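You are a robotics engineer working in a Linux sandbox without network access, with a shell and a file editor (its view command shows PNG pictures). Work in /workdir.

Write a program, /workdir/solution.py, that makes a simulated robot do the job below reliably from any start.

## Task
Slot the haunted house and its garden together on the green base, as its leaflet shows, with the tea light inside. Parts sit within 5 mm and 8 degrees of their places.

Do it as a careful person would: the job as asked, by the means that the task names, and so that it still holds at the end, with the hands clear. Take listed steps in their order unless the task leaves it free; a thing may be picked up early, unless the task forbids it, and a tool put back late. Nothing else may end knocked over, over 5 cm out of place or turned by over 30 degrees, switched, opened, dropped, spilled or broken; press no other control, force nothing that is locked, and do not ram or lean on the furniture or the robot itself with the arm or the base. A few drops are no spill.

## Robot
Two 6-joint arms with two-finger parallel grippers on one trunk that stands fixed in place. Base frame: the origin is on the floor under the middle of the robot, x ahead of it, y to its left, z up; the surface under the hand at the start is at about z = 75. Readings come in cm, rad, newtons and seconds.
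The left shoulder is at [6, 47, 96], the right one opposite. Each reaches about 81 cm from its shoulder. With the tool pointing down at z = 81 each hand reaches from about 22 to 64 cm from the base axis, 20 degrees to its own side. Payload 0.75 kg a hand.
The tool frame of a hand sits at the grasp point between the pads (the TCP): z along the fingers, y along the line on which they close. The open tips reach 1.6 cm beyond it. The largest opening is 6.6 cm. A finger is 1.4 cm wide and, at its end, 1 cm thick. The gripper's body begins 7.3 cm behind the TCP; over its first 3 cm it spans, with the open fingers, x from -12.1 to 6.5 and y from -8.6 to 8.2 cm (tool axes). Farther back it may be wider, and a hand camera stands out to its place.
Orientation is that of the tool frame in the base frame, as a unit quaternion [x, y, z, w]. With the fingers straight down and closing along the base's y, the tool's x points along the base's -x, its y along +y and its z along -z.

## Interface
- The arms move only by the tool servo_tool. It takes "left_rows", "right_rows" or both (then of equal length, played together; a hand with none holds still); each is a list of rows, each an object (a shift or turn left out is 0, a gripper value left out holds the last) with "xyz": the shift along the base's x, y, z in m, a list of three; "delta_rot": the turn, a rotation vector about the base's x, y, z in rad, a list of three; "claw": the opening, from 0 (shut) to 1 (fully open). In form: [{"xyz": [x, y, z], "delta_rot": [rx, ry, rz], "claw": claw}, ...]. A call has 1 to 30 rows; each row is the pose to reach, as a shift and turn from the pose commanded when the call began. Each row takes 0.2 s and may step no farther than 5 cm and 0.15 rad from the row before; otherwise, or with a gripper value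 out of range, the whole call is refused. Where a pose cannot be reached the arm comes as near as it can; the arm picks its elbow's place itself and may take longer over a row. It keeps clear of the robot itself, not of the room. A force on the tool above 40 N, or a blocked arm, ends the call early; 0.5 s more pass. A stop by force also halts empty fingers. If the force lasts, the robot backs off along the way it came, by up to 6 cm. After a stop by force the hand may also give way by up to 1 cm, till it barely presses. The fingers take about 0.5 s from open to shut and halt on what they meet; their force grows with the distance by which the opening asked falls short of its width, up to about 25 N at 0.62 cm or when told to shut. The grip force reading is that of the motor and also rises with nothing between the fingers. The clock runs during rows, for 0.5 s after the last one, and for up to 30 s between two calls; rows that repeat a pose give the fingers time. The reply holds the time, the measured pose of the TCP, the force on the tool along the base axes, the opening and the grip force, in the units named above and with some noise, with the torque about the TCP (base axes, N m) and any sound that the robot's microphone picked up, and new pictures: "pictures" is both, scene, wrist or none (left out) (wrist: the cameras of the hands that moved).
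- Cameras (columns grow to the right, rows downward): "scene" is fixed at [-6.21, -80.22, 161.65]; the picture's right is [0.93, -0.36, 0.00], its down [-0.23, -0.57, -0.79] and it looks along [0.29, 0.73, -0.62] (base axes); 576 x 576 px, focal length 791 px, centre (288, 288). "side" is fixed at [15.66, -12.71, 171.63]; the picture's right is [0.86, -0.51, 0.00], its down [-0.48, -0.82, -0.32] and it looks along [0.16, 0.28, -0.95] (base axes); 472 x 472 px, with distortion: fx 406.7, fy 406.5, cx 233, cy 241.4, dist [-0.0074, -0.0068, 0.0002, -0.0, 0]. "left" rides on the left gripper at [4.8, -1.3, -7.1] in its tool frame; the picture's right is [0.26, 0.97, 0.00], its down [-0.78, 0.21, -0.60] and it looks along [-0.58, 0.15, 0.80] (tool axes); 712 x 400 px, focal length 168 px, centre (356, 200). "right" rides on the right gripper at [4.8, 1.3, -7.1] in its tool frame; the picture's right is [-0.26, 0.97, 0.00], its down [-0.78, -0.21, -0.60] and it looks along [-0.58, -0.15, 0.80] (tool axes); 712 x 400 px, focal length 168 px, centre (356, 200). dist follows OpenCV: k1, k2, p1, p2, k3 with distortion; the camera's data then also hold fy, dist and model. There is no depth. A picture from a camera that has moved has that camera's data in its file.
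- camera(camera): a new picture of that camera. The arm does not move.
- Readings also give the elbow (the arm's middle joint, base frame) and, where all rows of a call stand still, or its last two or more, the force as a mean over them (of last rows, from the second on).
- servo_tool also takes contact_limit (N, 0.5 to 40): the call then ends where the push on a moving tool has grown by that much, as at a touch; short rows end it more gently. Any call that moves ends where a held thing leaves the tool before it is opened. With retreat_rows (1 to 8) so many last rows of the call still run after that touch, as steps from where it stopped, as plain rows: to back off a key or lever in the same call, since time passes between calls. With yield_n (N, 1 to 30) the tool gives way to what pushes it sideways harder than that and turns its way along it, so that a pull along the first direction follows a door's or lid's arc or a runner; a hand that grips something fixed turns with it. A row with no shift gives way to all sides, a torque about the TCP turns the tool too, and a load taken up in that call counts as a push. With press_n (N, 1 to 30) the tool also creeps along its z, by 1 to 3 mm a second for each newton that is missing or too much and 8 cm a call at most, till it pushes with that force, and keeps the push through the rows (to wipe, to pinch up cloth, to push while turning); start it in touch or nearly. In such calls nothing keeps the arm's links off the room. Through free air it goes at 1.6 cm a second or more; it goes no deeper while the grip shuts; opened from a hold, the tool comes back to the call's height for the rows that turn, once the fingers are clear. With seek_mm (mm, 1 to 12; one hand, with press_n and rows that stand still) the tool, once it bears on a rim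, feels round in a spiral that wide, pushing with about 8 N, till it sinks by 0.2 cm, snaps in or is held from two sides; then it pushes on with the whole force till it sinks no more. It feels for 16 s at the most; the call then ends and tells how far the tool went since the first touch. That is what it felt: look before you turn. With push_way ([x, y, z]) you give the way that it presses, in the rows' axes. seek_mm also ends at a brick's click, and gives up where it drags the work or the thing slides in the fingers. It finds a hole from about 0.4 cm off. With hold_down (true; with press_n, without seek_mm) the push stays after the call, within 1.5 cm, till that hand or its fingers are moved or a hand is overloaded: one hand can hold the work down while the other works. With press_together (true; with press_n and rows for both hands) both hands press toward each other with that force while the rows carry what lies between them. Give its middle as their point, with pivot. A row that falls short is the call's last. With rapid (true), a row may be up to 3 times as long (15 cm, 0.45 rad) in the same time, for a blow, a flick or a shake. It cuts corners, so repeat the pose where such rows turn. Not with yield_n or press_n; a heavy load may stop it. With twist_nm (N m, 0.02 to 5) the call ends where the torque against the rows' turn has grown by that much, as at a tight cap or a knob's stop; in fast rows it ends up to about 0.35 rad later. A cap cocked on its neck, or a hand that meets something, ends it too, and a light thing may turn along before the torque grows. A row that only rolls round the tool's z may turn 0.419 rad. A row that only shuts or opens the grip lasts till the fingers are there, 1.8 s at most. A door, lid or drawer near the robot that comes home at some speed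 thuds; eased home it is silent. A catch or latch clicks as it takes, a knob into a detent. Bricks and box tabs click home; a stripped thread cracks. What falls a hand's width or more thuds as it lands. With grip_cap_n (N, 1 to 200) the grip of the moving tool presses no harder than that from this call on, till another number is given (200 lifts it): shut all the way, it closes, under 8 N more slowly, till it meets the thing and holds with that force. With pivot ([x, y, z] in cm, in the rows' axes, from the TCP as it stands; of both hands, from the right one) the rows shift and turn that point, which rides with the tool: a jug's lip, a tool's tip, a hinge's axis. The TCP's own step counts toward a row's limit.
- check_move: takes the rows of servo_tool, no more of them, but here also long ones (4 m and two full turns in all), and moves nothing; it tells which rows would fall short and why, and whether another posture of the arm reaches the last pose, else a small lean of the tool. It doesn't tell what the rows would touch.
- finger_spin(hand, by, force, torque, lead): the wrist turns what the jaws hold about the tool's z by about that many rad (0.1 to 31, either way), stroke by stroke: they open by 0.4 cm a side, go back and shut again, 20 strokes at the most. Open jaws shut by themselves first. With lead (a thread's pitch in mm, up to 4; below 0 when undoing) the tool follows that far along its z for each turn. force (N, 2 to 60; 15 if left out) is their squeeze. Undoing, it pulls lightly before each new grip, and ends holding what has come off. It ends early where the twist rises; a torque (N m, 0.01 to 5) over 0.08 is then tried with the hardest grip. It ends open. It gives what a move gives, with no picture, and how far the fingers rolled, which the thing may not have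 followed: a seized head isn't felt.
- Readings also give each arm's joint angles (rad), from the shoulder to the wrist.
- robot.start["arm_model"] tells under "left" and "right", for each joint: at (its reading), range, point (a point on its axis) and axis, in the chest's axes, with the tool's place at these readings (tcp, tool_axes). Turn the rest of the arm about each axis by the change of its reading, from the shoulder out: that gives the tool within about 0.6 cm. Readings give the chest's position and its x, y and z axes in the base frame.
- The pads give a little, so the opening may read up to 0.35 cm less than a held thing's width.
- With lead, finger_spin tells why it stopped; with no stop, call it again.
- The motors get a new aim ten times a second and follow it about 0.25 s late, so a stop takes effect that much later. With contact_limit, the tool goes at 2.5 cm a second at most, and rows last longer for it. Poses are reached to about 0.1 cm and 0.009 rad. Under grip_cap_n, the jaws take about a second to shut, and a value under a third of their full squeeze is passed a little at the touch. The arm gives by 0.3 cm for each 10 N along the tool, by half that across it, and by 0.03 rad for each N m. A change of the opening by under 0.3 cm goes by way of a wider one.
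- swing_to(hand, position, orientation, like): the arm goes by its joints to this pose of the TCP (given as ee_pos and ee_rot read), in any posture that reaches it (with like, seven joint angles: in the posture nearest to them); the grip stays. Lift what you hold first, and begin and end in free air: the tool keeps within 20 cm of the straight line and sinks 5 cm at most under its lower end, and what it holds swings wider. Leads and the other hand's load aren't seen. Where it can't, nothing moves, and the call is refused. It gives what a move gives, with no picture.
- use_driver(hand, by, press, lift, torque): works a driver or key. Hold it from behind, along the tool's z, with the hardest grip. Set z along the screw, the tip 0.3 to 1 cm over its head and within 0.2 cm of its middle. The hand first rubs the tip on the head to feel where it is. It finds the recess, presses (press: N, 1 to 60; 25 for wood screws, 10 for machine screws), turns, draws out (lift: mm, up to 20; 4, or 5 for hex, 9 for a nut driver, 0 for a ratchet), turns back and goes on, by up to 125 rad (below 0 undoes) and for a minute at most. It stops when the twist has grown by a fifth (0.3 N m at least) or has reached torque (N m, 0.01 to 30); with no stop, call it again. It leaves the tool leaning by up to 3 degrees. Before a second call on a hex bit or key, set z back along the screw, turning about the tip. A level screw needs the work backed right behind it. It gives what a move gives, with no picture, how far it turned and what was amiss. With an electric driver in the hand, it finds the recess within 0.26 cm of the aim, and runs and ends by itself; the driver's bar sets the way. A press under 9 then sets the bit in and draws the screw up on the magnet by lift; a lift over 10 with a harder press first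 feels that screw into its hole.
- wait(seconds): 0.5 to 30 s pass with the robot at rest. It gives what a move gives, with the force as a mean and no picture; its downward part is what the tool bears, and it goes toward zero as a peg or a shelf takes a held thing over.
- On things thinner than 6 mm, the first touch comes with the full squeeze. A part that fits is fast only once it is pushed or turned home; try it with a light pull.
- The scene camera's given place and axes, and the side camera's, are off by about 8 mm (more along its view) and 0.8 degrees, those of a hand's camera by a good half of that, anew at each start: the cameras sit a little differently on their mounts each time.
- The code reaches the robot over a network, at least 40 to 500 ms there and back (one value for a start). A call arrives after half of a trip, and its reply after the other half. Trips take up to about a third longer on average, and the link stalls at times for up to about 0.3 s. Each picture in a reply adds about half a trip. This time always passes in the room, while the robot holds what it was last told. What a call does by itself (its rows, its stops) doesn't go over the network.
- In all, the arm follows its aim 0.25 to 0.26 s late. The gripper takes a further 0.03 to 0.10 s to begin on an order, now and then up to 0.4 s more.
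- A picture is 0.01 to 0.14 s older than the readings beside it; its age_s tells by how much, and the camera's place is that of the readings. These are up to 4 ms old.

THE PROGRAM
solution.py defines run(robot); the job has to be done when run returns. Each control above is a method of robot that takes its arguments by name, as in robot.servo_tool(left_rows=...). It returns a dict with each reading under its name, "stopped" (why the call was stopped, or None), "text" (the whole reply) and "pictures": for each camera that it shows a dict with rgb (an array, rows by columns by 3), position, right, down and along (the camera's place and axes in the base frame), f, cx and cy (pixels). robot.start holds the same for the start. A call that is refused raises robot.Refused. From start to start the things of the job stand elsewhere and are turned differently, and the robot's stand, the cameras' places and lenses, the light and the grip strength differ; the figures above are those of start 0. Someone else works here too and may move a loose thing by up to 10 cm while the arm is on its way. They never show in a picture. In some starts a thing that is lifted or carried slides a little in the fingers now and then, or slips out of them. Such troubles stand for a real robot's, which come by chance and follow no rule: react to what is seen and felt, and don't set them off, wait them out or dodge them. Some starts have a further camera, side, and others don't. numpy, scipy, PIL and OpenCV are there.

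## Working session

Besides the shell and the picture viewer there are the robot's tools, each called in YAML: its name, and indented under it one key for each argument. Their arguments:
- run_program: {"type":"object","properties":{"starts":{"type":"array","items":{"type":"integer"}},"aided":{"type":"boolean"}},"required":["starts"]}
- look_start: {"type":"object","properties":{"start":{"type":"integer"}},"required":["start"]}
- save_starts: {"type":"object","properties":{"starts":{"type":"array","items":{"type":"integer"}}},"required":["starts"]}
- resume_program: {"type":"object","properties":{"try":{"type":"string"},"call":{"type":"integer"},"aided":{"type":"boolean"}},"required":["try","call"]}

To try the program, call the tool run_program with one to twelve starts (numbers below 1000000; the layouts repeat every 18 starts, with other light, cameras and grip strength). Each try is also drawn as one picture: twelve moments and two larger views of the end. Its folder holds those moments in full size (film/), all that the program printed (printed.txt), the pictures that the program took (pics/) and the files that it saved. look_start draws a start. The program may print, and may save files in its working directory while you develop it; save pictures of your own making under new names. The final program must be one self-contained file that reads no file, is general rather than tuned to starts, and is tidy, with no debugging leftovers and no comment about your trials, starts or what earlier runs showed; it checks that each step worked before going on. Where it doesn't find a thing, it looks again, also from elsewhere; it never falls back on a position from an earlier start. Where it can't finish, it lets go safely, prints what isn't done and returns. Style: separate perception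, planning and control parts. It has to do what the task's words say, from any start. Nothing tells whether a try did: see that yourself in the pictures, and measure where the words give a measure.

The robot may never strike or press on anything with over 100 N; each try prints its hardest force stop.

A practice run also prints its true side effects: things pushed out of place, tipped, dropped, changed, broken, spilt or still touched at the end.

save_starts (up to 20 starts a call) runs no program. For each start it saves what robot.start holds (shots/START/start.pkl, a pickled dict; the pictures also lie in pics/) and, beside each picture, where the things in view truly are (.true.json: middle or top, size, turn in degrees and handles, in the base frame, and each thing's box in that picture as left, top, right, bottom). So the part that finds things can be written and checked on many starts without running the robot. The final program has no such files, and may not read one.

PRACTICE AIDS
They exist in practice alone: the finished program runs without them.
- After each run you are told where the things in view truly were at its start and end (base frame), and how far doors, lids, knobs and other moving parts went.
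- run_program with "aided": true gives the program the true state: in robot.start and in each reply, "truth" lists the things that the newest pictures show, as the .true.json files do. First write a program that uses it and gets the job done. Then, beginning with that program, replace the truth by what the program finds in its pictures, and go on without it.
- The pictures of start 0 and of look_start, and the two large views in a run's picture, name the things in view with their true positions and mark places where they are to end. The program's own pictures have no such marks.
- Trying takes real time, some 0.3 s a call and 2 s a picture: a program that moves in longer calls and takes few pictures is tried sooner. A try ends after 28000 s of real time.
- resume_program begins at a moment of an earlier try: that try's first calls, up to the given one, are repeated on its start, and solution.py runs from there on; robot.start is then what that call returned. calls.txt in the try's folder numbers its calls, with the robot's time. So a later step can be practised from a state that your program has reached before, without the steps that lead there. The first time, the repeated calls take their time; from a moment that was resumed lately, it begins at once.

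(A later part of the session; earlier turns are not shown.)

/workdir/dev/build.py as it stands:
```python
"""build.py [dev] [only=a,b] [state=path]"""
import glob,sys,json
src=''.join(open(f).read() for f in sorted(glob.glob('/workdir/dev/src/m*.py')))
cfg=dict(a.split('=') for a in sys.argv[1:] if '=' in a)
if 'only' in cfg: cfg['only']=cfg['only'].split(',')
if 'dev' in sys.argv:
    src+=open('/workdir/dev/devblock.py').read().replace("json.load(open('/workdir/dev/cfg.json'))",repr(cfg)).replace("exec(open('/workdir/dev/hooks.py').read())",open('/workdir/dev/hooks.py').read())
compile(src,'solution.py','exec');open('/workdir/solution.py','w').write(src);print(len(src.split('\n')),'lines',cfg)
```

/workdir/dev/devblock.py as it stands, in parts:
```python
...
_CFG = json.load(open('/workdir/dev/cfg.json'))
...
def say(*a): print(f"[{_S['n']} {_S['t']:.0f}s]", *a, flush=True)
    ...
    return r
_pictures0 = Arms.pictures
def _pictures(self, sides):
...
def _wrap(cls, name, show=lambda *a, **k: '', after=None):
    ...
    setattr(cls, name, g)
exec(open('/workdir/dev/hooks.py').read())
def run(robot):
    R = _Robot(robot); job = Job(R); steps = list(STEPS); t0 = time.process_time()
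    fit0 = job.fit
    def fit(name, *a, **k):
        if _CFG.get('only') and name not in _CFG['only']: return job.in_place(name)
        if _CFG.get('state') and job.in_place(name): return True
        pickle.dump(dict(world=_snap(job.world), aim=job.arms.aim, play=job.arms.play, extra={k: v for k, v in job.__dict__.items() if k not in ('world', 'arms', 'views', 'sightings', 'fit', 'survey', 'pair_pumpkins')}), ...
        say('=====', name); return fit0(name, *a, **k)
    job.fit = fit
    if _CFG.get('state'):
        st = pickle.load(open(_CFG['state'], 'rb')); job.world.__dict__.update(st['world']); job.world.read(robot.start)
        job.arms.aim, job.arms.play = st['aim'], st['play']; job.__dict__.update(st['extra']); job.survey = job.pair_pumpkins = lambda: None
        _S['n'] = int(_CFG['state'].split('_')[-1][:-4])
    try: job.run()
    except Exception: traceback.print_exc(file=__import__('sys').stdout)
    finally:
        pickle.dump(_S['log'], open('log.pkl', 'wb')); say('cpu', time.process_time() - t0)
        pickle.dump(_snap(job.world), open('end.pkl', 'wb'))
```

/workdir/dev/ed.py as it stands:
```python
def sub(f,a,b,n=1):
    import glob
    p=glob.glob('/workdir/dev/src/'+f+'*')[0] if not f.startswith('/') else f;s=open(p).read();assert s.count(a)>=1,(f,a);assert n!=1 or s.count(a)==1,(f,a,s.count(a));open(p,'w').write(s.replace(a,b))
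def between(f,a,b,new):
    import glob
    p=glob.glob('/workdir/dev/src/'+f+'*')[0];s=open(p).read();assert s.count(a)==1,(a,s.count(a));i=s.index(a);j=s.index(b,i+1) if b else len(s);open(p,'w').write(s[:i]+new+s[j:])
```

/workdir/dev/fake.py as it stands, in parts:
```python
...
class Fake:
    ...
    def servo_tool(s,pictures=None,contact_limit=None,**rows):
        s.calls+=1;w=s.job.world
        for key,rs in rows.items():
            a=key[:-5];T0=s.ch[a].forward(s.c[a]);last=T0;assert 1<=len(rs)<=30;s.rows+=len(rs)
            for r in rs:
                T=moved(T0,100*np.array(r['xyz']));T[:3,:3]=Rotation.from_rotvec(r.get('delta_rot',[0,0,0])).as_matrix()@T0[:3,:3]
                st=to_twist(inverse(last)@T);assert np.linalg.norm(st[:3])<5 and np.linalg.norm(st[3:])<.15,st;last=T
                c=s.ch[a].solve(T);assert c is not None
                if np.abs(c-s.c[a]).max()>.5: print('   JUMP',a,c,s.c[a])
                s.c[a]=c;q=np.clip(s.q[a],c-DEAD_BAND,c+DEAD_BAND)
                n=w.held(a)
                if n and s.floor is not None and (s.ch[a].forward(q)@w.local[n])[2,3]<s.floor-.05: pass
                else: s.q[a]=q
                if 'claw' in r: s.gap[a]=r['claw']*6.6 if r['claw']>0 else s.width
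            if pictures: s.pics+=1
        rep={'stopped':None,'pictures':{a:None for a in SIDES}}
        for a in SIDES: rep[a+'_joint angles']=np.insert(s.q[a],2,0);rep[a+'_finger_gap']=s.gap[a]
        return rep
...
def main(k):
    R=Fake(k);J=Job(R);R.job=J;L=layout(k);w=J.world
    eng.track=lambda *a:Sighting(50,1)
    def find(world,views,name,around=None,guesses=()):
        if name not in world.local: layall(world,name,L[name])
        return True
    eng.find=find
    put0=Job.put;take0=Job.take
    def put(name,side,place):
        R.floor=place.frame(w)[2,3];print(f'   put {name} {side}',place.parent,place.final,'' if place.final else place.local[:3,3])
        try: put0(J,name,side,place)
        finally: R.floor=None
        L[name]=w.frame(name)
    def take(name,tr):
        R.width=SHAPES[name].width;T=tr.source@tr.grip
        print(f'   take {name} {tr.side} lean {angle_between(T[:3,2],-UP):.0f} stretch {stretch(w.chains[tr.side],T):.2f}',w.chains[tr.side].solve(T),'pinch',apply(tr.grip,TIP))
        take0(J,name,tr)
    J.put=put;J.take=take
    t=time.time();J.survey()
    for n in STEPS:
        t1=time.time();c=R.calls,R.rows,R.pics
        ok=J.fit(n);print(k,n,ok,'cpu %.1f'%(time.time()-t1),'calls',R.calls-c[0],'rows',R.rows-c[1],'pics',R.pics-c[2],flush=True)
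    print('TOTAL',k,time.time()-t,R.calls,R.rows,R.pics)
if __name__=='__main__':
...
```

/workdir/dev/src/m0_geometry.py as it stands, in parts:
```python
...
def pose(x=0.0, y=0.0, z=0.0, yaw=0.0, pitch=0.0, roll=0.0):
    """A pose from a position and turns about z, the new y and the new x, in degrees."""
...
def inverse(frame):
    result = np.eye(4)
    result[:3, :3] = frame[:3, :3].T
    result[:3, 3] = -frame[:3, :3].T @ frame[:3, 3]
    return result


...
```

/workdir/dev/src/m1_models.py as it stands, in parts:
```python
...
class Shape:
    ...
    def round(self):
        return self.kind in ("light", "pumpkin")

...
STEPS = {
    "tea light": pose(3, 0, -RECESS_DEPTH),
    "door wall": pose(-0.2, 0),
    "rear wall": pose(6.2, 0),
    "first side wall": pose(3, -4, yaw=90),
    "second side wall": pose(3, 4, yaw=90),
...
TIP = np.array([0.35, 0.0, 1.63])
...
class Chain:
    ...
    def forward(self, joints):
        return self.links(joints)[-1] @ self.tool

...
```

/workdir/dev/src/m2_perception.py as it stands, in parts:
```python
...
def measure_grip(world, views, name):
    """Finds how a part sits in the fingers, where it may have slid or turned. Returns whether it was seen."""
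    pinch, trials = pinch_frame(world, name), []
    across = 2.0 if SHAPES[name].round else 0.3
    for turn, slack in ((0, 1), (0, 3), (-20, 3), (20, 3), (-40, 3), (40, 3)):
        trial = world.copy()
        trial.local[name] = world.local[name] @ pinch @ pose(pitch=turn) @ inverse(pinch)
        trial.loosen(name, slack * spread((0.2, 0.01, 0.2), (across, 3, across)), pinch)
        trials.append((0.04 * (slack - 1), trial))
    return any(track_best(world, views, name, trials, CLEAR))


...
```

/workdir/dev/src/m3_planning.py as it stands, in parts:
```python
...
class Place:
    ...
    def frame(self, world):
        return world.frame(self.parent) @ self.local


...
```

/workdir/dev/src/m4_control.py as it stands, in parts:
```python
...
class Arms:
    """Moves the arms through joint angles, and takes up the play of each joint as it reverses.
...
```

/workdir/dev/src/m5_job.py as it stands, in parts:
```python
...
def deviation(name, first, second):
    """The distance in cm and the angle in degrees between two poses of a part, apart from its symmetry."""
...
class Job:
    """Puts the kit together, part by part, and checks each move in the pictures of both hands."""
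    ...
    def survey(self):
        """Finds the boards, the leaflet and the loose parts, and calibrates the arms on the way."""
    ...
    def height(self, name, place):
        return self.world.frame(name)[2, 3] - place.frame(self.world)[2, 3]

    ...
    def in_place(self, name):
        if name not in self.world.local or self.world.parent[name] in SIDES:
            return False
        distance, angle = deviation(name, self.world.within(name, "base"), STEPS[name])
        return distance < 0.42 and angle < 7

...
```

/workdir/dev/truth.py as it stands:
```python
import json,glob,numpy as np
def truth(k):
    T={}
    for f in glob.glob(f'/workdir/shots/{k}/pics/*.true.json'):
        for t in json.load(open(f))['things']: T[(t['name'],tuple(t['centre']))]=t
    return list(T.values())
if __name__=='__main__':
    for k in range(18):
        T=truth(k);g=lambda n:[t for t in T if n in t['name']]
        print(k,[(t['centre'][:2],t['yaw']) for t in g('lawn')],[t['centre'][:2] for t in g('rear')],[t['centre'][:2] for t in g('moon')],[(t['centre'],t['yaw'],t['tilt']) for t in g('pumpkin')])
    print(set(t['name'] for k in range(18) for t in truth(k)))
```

```bash
cd /workdir && python3 - <<'E'
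import sys;sys.path.insert(0,'dev')
from ed import *
D='/workdir/dev/devblock.py'
sub(D,"_pictures0 = Arms.pictures","""_best0 = track_best
def track_best(world, views, name, *a):
    r = _best0(world, views, name, *a)
    for v, s in zip(views, r): v.__dict__.setdefault('seen', {})[name] = (round(float(s.amount)), round(float(s.share), 2))
    return r
_pictures0 = Arms.pictures""")
sub(D,"job.survey = job.pair_pumpkins = lambda: None","job.survey = job.pair_pumpkins = lambda: None; globals()['hemmed_in'] = lambda *a: False")
sub(D,"if _CFG.get('state') and job.in_place(name): return True","if _CFG.get('state') and job.in_place(name) and not k.get('unsure'): return True")
sub(D,"say('=====', name); return","say('=====', name, k or ''); return")
open('/workdir/dev/hooks.py','a').write('''_wrap(Job, 'review', lambda s, n: '', lambda s, r, n: r)
_dip0 = Arms.dip
def _dip(s, side, depth, **k):
    a = s.world.frame(side); r = _dip0(s, side, depth, **k)
    say(f"    dip {r} asked {depth:.2f} got {s.world.frame(side)[:3,3] - a[:3,3]} force {s.reply[side + '_wrist_force']}")
    return r
Arms.dip = _dip
''')
F='/workdir/dev/fake.py'
sub(F,"""    t=time.time();J.survey()
    for n in STEPS:
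        t1=time.time();c=R.calls,R.rows,R.pics
        ok=J.fit(n);print(k,n,ok,'cpu %.1f'%(time.time()-t1),'calls',R.calls-c[0],'rows',R.rows-c[1],'pics',R.pics-c[2],flush=True)
""","""    t=time.time();fit0=J.fit
    def fit(n,*a,**kw):
        t1=time.time();c=R.calls,R.rows,R.pics
        ok=fit0(n,*a,**kw);print(k,n,ok,'cpu %.1f'%(time.time()-t1),'calls',R.calls-c[0],'rows',R.rows-c[1],'pics',R.pics-c[2],flush=True)
        return ok
    J.fit=fit;J.run()
""")
E
(python3 dev/fake.py 1 11 > dev/o1.txt 2>&1 &) ; python3 dev/fake.py 6 5 > dev/o2.txt 2>&1; sleep 20; cat dev/o1.txt dev/o2.txt | cut -c1-170
```

```text
   take tea light left lean 36 stretch 0.94 [ 0.77  1.07  0.91 -0.27  0.57 -2.71] pinch [0.   0.29 1.2 ]
   put tea light left base True 
1 tea light True cpu 1.1 calls 24 rows 111 pics 10
   take door wall left lean 0 stretch 0.83 [ 0.27  0.58  1.39 -0.    1.17 -1.31] pinch [0.  0.  8.2]
   put door wall left base True 
1 door wall True cpu 0.9 calls 23 rows 109 pics 9
   take rear wall left lean 0 stretch 0.89 [ 0.24  0.72  1.13 -0.    1.29 -1.33] pinch [0.  0.  8.2]
   put rear wall left base True 
1 rear wall True cpu 0.8 calls 21 rows 81 pics 9
   take first side wall left lean 0 stretch 0.75 [ 0.29  0.53  1.65 -0.    0.97 -1.28] pinch [0.  0.  4.7]
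   put first side wall left base True 
1 first side wall True cpu 1.2 calls 25 rows 130 pics 9
   take second side wall left lean 0 stretch 0.68 [ 0.32  0.43  1.83 -0.    0.88 -1.25] pinch [0.  0.  4.7]
   put second side wall left base True 
1 second side wall True cpu 1.0 calls 24 rows 101 pics 9
   take roof left lean 18 stretch 0.93 [ 0.6   0.91  0.95 -0.17  1.01  0.55] pinch [0.   0.   0.74]
   put roof left base True 
1 roof True cpu 1.0 calls 24 rows 92 pics 10
   take bat right lean 36 stretch 0.71 [ 0.37  0.62  1.77  0.95  0.74 -1.92] pinch [0.   1.25 1.6 ]
   put bat right roof True 
1 bat True cpu 1.0 calls 24 rows 119 pics 9
   take forked tree right lean 9 stretch 0.97 [ 0.59  0.99  0.7   0.13  1.37 -1.  ] pinch [0.   1.75 6.3 ]
   put forked tree right base False [-7.4 -7.8  0. ]
   take forked tree left lean 9 stretch 0.82 [ 0.95  0.67  1.41  0.13  0.95 -0.81] pinch [0.  0.  3.4]
   put forked tree left base True 
1 forked tree True cpu 2.9 calls 45 rows 241 pics 18
   take tall tree right lean 9 stretch 0.91 [ 0.49  0.8   1.05  0.15  1.22 -1.13] pinch [0.  0.  7.4]
   put tall tree right base False [-7.4 -7.8 -1. ]
   take tall tree left lean 9 stretch 0.94 [ 1.06  0.89  0.9  -0.09  1.48 -0.62] pinch [ 0.  -2.2  6.8]
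   put tall tree left forked tree True 
1 tall tree True cpu 4.1 calls 50 rows 288 pics 18
   take gravestone right lean 9 stretch 0.87 [ 0.71  0.79  1.23  0.14  1.02 -0.93] pinch [0. 0. 2.]
   put gravestone right base False [-7.4 -7.8  0. ]
   take gravestone left lean 18 stretch 0.95 [ 1.07  1.    0.85 -0.18  1.55 -0.59] pinch [0. 0. 2.]
   put gravestone left base True 
1 gravestone True cpu 2.4 calls 47 rows 258 pics 18
   take ghost right lean 9 stretch 0.85 [ 0.53  0.72  1.31  0.16  1.04 -1.11] pinch [0.  0.  3.6]
   put ghost right base True 
1 ghost True cpu 1.5 calls 22 rows 108 pics 9
   take moon right lean 27 stretch 0.96 [ 0.42  0.94  0.77  0.45  1.25 -1.26] pinch [0.  0.  8.6]
   put moon right base True 
1 moon True cpu 1.1 calls 21 rows 64 pics 9
   take first pumpkin right lean 12 stretch 0.63 [ 0.78  0.47  1.98 -0.1   0.89 -0.32] pinch [ 0.   -0.29  0.7 ]
   put first pumpkin right base False [ -4.73 -10.97   0.66]
first pumpkin: it does not go in
   put first pumpkin right base False [ -4.73 -10.97   0.66]
first pumpkin: it does not go in
   put first pumpkin right base False [ -4.73 -10.97   0.66]
first pumpkin: it does not go in
first pumpkin: no way was found to put it down
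first pumpkin: no way was found to put it down
first pumpkin: no way was found to put it down
first pumpkin: no way was found to put it down
first pumpkin: no way was found to put it down
1 first pumpkin False cpu 21.7 calls 141 rows 339 pics 63
   take second pumpkin right lean 27 stretch 0.94 [ 0.59  1.02  0.92 -0.42  1.44  2.15] pinch [ 0.   -0.23  0.65]
   put second pumpkin right base True 
1 second pumpkin True cpu 1.7 calls 27 rows 138 pics 12
   take gate right lean 36 stretch 0.83 [0.5  0.77 1.38 0.78 0.82 1.57] pinch [0.  0.  2.9]
   put gate right base True 
1 gate True cpu 1.2 calls 23 rows 129 pics 9
   take first fence left lean 0 stretch 0.61 [ 0.35  0.39  2.02 -0.    0.74 -1.22] pinch [0.  0.  1.2]
   put first fence left base True 
1 first fence True cpu 1.0 calls 24 rows 147 pics 9
   take second fence left lean 0 stretch 0.55 [ 0.4   0.3   2.18 -0.    0.67 -1.17] pinch [0.  0.  1.2]
   put second fence left base True 
1 second fence True cpu 0.7 calls 22 rows 96 pics 9
Not done: first pumpkin
TOTAL 1 51.31587219238281 606 2685 247
   take first pumpkin left lean 27 stretch 0.89 [0.67 0.91 1.16 0.51 0.85 1.91] pinch [0.   0.23 0.65]
   put first pumpkin left garden rack False [-8.3  -0.24  0.66]
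first pumpkin: it does not go in
   put first pumpkin left garden rack False [-8.3  -0.24  0.66]
first pumpkin: it does not go in
   put first pumpkin left garden rack False [-8.3  -0.24  0.66]
first pumpkin: it does not go in
first pumpkin: no way was found to put it down
first pumpkin: no way was found to put it down
first pumpkin: no way was found to put it down
first pumpkin: no way was found to put it down
first pumpkin: no way was found to put it down
11 first pumpkin False cpu 8.3 calls 142 rows 365 pics 63
   take tea light left lean 18 stretch 0.92 [ 0.84  0.97  0.99 -0.02  0.87  0.07] pinch [ 0.   -0.15  1.12]
   put tea light left base True 
11 tea light True cpu 1.2 calls 21 rows 78 pics 10
   take door wall left lean 0 stretch 0.67 [ 0.33  0.3   1.86 -0.    0.98 -1.24] pinch [0.  0.  8.2]
   put door wall left base True 
11 door wall True cpu 1.6 calls 26 rows 194 pics 9
   take rear wall left lean 0 stretch 0.74 [ 0.3   0.41  1.68 -0.    1.05 -1.27] pinch [0.  0.  8.2]
   put rear wall left base True 
11 rear wall True cpu 0.8 calls 21 rows 75 pics 9
   take first side wall left lean 0 stretch 0.59 [ 0.37  0.29  2.07 -0.    0.79 -1.2 ] pinch [0.  0.  4.7]
   put first side wall left base True 
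11 first side wall True cpu 1.4 calls 25 rows 130 pics 9
   take second side wall left lean 0 stretch 0.53 [ 0.42  0.2   2.22 -0.    0.73 -1.15] pinch [0.  0.  4.7]
   put second side wall left base True 
11 second side wall True cpu 0.9 calls 24 rows 101 pics 9
   take roof left lean 0 stretch 0.90 [0.64 0.81 1.1  0.   1.23 0.6 ] pinch [0.   0.   0.74]
   put roof left base True 
11 roof True cpu 1.5 calls 26 rows 147 pics 10
   take bat right lean 27 stretch 0.58 [ 0.55  0.42  2.1   0.87  0.53 -1.76] pinch [0.   1.25 1.6 ]
   put bat right roof True 
11 bat True cpu 2.8 calls 33 rows 156 pics 13
   take forked tree left lean 36 stretch 0.95 [ 0.84  0.98  0.84  0.52  0.9  -0.97] pinch [0.   1.75 6.3 ]
   put forked tree left base True 
11 forked tree True cpu 1.7 calls 25 rows 157 pics 9
   take tall tree right lean 9 stretch 0.77 [ 0.59  0.51  1.58  0.16  0.97 -1.07] pinch [0.  0.  7.4]
   put tall tree right base False [-7.4 -7.8 -1. ]
   take tall tree left lean 9 stretch 0.89 [ 1.2   0.76  1.15 -0.06  1.38 -0.39] pinch [ 0.  -2.2  6.8]
   put tall tree left forked tree True 
11 tall tree True cpu 5.1 calls 49 rows 296 pics 18
   take gravestone left lean 27 stretch 0.92 [ 1.01  0.95  0.98  0.33  0.83 -0.74] pinch [0. 0. 2.]
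   put gravestone left base True 
11 gravestone True cpu 1.4 calls 23 rows 133 pics 9
   take ghost right lean 9 stretch 0.71 [ 0.65  0.48  1.75  0.17  0.82 -1.03] pinch [0.  0.  3.6]
   put ghost right base True 
11 ghost True cpu 3.3 calls 22 rows 101 pics 9
   take moon right lean 9 stretch 0.87 [ 0.62  0.67  1.21  0.14  1.17 -1.  ] pinch [0.  0.  8.6]
   put moon right base True 
11 moon True cpu 0.8 calls 21 rows 66 pics 9
first pumpkin: no grip was found for it
first pumpkin: no grip was found for it
first pumpkin: no grip was found for it
first pumpkin: no grip was found for it
first pumpkin: no grip was found for it
first pumpkin: no grip was found for it
first pumpkin: no grip was found for it
first pumpkin: no grip was found for it
11 first pumpkin False cpu 8.0 calls 33 rows 272 pics 16
   take second pumpkin right lean 27 stretch 0.53 [ 0.46  0.38  2.22  0.95  0.53 -1.97] pinch [ 0.   -0.23  0.65]
   put second pumpkin right base True 
11 second pumpkin True cpu 3.3 calls 29 rows 154 pics 12
   take gate right lean 36 stretch 0.69 [0.62 0.55 1.82 0.98 0.62 1.41] pinch [0.  0.  3.3]
   put gate right base True 
11 gate True cpu 2.4 calls 23 rows 118 pics 9
   take first fence left lean 0 stretch 0.46 [ 0.48  0.19  2.38 -0.    0.58 -1.09] pinch [0.  0.  1.2]
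   put first fence left base True 
11 first fence True cpu 3.3 calls 25 rows 162 pics 9
   take second fence left lean 0 stretch 0.39 [ 0.48  0.06  2.54 -0.    0.54 -1.09] pinch [0.  2.2 1.7]
   put second fence left base True 
11 second fence True cpu 1.3 calls 21 rows 71 pics 9
Not done: first pumpkin
TOTAL 11 59.77160024642944 607 2897 249
   take tea light left lean 0 stretch 0.91 [0.84 0.93 1.05 0.   1.17 1.1 ] pinch [0.  0.  0.8]
   put tea light left base True 
6 tea light True cpu 1.7 calls 21 rows 90 pics 10
   take door wall left lean 0 stretch 0.57 [ 0.24  0.13  2.11 -0.    0.9  -1.33] pinch [0.  0.  8.2]
   put door wall left base True 
6 door wall True cpu 0.9 calls 21 rows 72 pics 9
   take rear wall left lean 0 stretch 0.64 [ 0.21  0.24  1.95 -0.    0.95 -1.36] pinch [0.  0.  8.2]
   put rear wall left base True 
6 rear wall True cpu 1.2 calls 21 rows 75 pics 9
   take first side wall left lean 0 stretch 0.49 [ 0.27  0.14  2.31 -0.    0.69 -1.3 ] pinch [0.  0.  4.7]
   put first side wall left base True 
6 first side wall True cpu 1.4 calls 26 rows 139 pics 9
   take second side wall left lean 0 stretch 0.43 [ 0.32  0.04  2.46 -0.    0.65 -1.25] pinch [0.  0.  4.7]
   put second side wall left base True 
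6 second side wall True cpu 0.8 calls 24 rows 111 pics 9
   take roof left lean 0 stretch 0.78 [0.6  0.58 1.54 0.   1.02 0.6 ] pinch [0.   0.   0.74]
   put roof left base True 
6 roof True cpu 1.5 calls 26 rows 138 pics 10
   take bat right lean 36 stretch 0.53 [ 0.69  0.41  2.22  1.42  0.48 -2.17] pinch [0.   1.25 1.6 ]
   put bat right roof True 
6 bat True cpu 1.5 calls 33 rows 133 pics 13
   take forked tree left lean 9 stretch 0.96 [ 0.96  0.95  0.77  0.09  1.3  -0.64] pinch [0.   1.75 6.3 ]
   put forked tree left base True 
6 forked tree True cpu 1.6 calls 24 rows 148 pics 9
   take tall tree left lean 27 stretch 0.98 [ 0.97  1.07  0.62  0.29  1.07 -0.69] pinch [0.  2.2 6.8]
   put tall tree left forked tree True 
6 tall tree True cpu 1.1 calls 24 rows 126 pics 9
   take gravestone left lean 27 stretch 0.81 [ 1.04  0.72  1.45  0.42  0.6  -0.83] pinch [0. 0. 2.]
   put gravestone left base True 
6 gravestone True cpu 1.1 calls 25 rows 140 pics 9
   take ghost right lean 9 stretch 0.71 [ 0.82  0.47  1.77  0.15  0.79 -0.85] pinch [0.  0.  3.6]
   put ghost right base True 
6 ghost True cpu 2.6 calls 21 rows 96 pics 9
   take moon right lean 18 stretch 0.82 [ 0.7   0.58  1.4   0.29  0.97 -1.01] pinch [0.  0.  8.6]
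   put moon right base True 
6 moon True cpu 1.5 calls 21 rows 85 pics 9
   take first pumpkin right lean 32 stretch 0.80 [ 1.04  0.77  1.48  0.54  1.2  -2.1 ] pinch [-0.06 -0.48  0.96]
   put first pumpkin right garden rack False [-6.3  -2.24  0.66]
   take first pumpkin left lean 30 stretch 0.86 [ 1.13  0.84  1.26  0.39  0.59 -0.72] pinch [0.   0.15 0.62]
   put first pumpkin left base True 
6 first pumpkin True cpu 32.1 calls 67 rows 370 pics 27
   take second pumpkin right lean 18 stretch 0.74 [ 0.81  0.63  1.66 -0.11  1.15 -0.27] pinch [0.   0.15 0.62]
   put second pumpkin right base True 
6 second pumpkin True cpu 2.6 calls 30 rows 187 pics 12
   take gate right lean 27 stretch 0.72 [0.84 0.54 1.74 0.6  0.57 1.95] pinch [0.  0.  3.3]
   put gate right base True 
6 gate True cpu 3.6 calls 23 rows 127 pics 9
   take first fence left lean 0 stretch 0.34 [ 0.28 -0.    2.64 -0.    0.51 -1.29] pinch [0.  2.2 1.7]
   put first fence left base True 
6 first fence True cpu 2.0 calls 24 rows 148 pics 9
   take second fence left lean 9 stretch 0.34 [ 0.71  0.01  2.64 -0.21  0.61 -0.68] pinch [ 0.  -2.2  1.7]
   put second fence left base True 
6 second fence True cpu 1.2 calls 24 rows 144 pics 9
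All parts are in their places.
TOTAL 6 80.90618991851807 476 2512 188
   take tea light left lean 36 stretch 0.94 [ 0.72  1.07  0.88  0.08  0.56 -0.12] pinch [ 0.   -0.29  1.2 ]
   put tea light left base True 
5 tea light True cpu 0.8 calls 22 rows 75 pics 10
   take door wall left lean 0 stretch 0.83 [ 0.27  0.58  1.39 -0.    1.17 -1.31] pinch [0.  0.  8.2]
   put door wall left base True 
5 door wall True cpu 0.9 calls 23 rows 108 pics 9
   take rear wall left lean 0 stretch 0.89 [ 0.24  0.72  1.13 -0.    1.29 -1.33] pinch [0.  0.  8.2]
   put rear wall left base True 
5 rear wall True cpu 0.8 calls 21 rows 75 pics 9
   take first side wall left lean 0 stretch 0.75 [ 0.29  0.53  1.65 -0.    0.97 -1.28] pinch [0.  0.  4.7]
   put first side wall left base True 
5 first side wall True cpu 1.3 calls 25 rows 132 pics 9
   take second side wall left lean 0 stretch 0.68 [ 0.32  0.43  1.83 -0.    0.88 -1.25] pinch [0.  0.  4.7]
   put second side wall left base True 
5 second side wall True cpu 0.8 calls 24 rows 101 pics 9
   take roof left lean 9 stretch 0.96 [ 0.57  0.99  0.76 -0.09  1.25 -2.56] pinch [0.   0.   0.74]
   put roof left base True 
5 roof True cpu 1.1 calls 25 rows 126 pics 10
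   take bat right lean 45 stretch 0.69 [ 0.31  0.66  1.81  1.18  0.81 -2.18] pinch [0.   1.25 1.6 ]
   put bat right roof True 
5 bat True cpu 1.4 calls 24 rows 119 pics 9
   take forked tree right lean 9 stretch 0.97 [ 0.59  0.99  0.7   0.13  1.37 -1.  ] pinch [0.   1.75 6.3 ]
   put forked tree right base False [-7.4 -7.8  0. ]
   take forked tree left lean 9 stretch 0.82 [ 0.94  0.66  1.42  0.11  0.94 -0.7 ] pinch [0.  0.  3.4]
   put forked tree left base True 
5 forked tree True cpu 2.8 calls 46 rows 251 pics 18
   take tall tree right lean 9 stretch 0.91 [ 0.49  0.8   1.05  0.15  1.22 -1.13] pinch [0.  0.  7.4]
   put tall tree right base False [-7.4 -7.8 -1. ]
   take tall tree left lean 9 stretch 0.95 [ 1.03  0.92  0.86 -0.08  1.51 -0.53] pinch [ 0.  -2.2  6.8]
   put tall tree left forked tree True 
5 tall tree True cpu 3.5 calls 50 rows 288 pics 18
   take gravestone right lean 9 stretch 0.87 [ 0.71  0.79  1.23  0.14  1.02 -0.93] pinch [0. 0. 2.]
   put gravestone right base False [-7.4 -7.8  0. ]
   take gravestone left lean 18 stretch 0.95 [ 1.04  1.02  0.8  -0.16  1.59 -0.51] pinch [0. 0. 2.]
   put gravestone left base True 
5 gravestone True cpu 2.6 calls 46 rows 248 pics 18
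   take ghost right lean 18 stretch 0.82 [ 0.48  0.68  1.41  0.35  0.93 -1.29] pinch [0.  0.  3.6]
   put ghost right base True 
5 ghost True cpu 1.3 calls 22 rows 102 pics 9
   take moon right lean 27 stretch 0.95 [0.41 0.93 0.81 0.46 1.24 1.87] pinch [0.  0.  8.6]
   put moon right base True 
5 moon True cpu 0.9 calls 22 rows 85 pics 9
   take first pumpkin right lean 43 stretch 0.92 [ 0.56  1.05  1.    0.33  0.38 -0.34] pinch [-0.11  0.48  0.99]
   put first pumpkin right base False [ -5.47 -11.71   0.66]
   take first pumpkin left lean 3 stretch 0.91 [ 0.97  0.89  1.07  0.03  1.14 -0.62] pinch [0.   0.35 0.75]
   put first pumpkin left base True 
5 first pumpkin True cpu 13.9 calls 67 rows 367 pics 27
   take second pumpkin right lean 23 stretch 0.95 [0.28 1.08 0.8  0.34 1.01 1.65] pinch [ 0.   -0.23  0.65]
   put second pumpkin right base True 
5 second pumpkin True cpu 2.0 calls 31 rows 200 pics 12
   take gate right lean 36 stretch 0.83 [ 0.51  0.78  1.36  0.77  0.82 -1.55] pinch [0.  0.  2.9]
   put gate right base True 
5 gate True cpu 1.3 calls 22 rows 117 pics 9
   take first fence left lean 0 stretch 0.61 [ 0.35  0.39  2.02 -0.    0.74 -1.22] pinch [0.  0.  1.2]
   put first fence left base True 
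5 first fence True cpu 1.2 calls 24 rows 146 pics 9
   take second fence left lean 0 stretch 0.54 [ 0.34  0.27  2.2  -0.    0.67 -1.23] pinch [0.  2.2 1.7]
   put second fence left base True 
5 second fence True cpu 0.7 calls 21 rows 76 pics 9
All parts are in their places.
TOTAL 5 43.25340819358826 534 2761 211
```

```bash
cd /workdir && cat > dev/d1.py <<'E'
import sys;sys.path.insert(0,'dev')
from fake import *
s0=Job.sits
def sits(s,n,side,p):
    r=s0(s,n,side,p);print('  sits',r,s.height(n,p),deviation(n,s.world.frame(n),p.frame(s.world)),s.world.local[n][:3,3]);
    if not r: raise SystemExit
    return r
Job.sits=sits
l0=Job.lower
def lower(s,n,side,p,push):
    print('  before',s.height(n,p),deviation(n,s.world.frame(n),p.frame(s.world)));l0(s,n,side,p,push)
Job.lower=lower
main(11)
E
python3 dev/d1.py
```

```text
   take first pumpkin left lean 27 stretch 0.89 [0.67 0.91 1.16 0.51 0.85 1.91] pinch [0.   0.23 0.65]
   put first pumpkin left garden rack False [-8.3  -0.24  0.66]
  before 0.46392742003197895 (np.float64(0.4663388678262093), 0.3484060466975274)
  sits False 0.46392742003197895 (np.float64(0.4663388678262099), 0.3484060466975274) [-0.13 -0.    2.1 ]
```

```bash
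cd /workdir && python3 - <<'E'
import sys;sys.path.insert(0,'dev')
from ed import *
sub('m2',"trial.local[name] = world.local[name] @ pinch @ pose(pitch=turn) @ inverse(pinch)","trial.local[name] = pose(*TIP, pitch=turn) @ pose(*-TIP) @ world.local[name]")
F='/workdir/dev/fake.py'
sub(F,"""                if n and s.floor is not None and (s.ch[a].forward(q)@w.local[n])[2,3]<s.floor-.05: pass
""","""                if n and s.floor is not None and (z1:=(s.ch[a].forward(q)@w.local[n])[2,3])<s.floor-.05:
                    z0=(s.ch[a].forward(s.q[a])@w.local[n])[2,3];s.q[a]=s.q[a]+np.clip((z0-s.floor)/(z0-z1),0,1)*(q-s.q[a])
""")
E
(python3 dev/fake.py 1 > dev/o1.txt 2>&1 &) ; python3 dev/fake.py 11 > dev/o2.txt 2>&1; sleep 3; grep -hE "pumpkin|TOTAL|parts|Not" dev/o1.txt dev/o2.txt | cut -c1-170
```

```text
   take first pumpkin right lean 12 stretch 0.63 [ 0.78  0.47  1.98 -0.1   0.89 -0.32] pinch [ 0.   -0.29  0.7 ]
   put first pumpkin right base False [ -4.73 -10.97   0.66]
   take first pumpkin left lean 21 stretch 0.84 [ 1.13  0.77  1.35 -0.41  0.85 -1.89] pinch [ 0.   -0.23  0.65]
   put first pumpkin left base True 
1 first pumpkin True cpu 13.2 calls 57 rows 322 pics 23
   take second pumpkin right lean 27 stretch 0.94 [ 0.59  1.02  0.92 -0.42  1.44  2.15] pinch [ 0.   -0.23  0.65]
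   put second pumpkin right base True 
1 second pumpkin True cpu 2.1 calls 29 rows 176 pics 12
All parts are in their places.
TOTAL 1 51.75645971298218 524 2707 207
   take first pumpkin left lean 27 stretch 0.89 [0.67 0.91 1.16 0.51 0.85 1.91] pinch [0.   0.23 0.65]
   put first pumpkin left garden rack False [-8.3  -0.24  0.66]
11 first pumpkin True cpu 7.8 calls 28 rows 160 pics 12
   take first pumpkin left lean 21 stretch 0.96 [1.12 1.08 0.74 0.19 0.99 2.62] pinch [ 0.   -0.23  0.65]
   put first pumpkin left base True 
11 first pumpkin True cpu 3.0 calls 28 rows 151 pics 11
   take second pumpkin right lean 27 stretch 0.53 [ 0.46  0.38  2.22  0.95  0.53 -1.97] pinch [ 0.   -0.23  0.65]
   put second pumpkin right base True 
11 second pumpkin True cpu 3.6 calls 29 rows 161 pics 12
All parts are in their places.
TOTAL 11 65.05130648612976 480 2566 189
```

```bash
cd /workdir && cp -r dev/src dev/bak/src4 && python3 dev/build.py dev
```

```text
2434 lines {}
```

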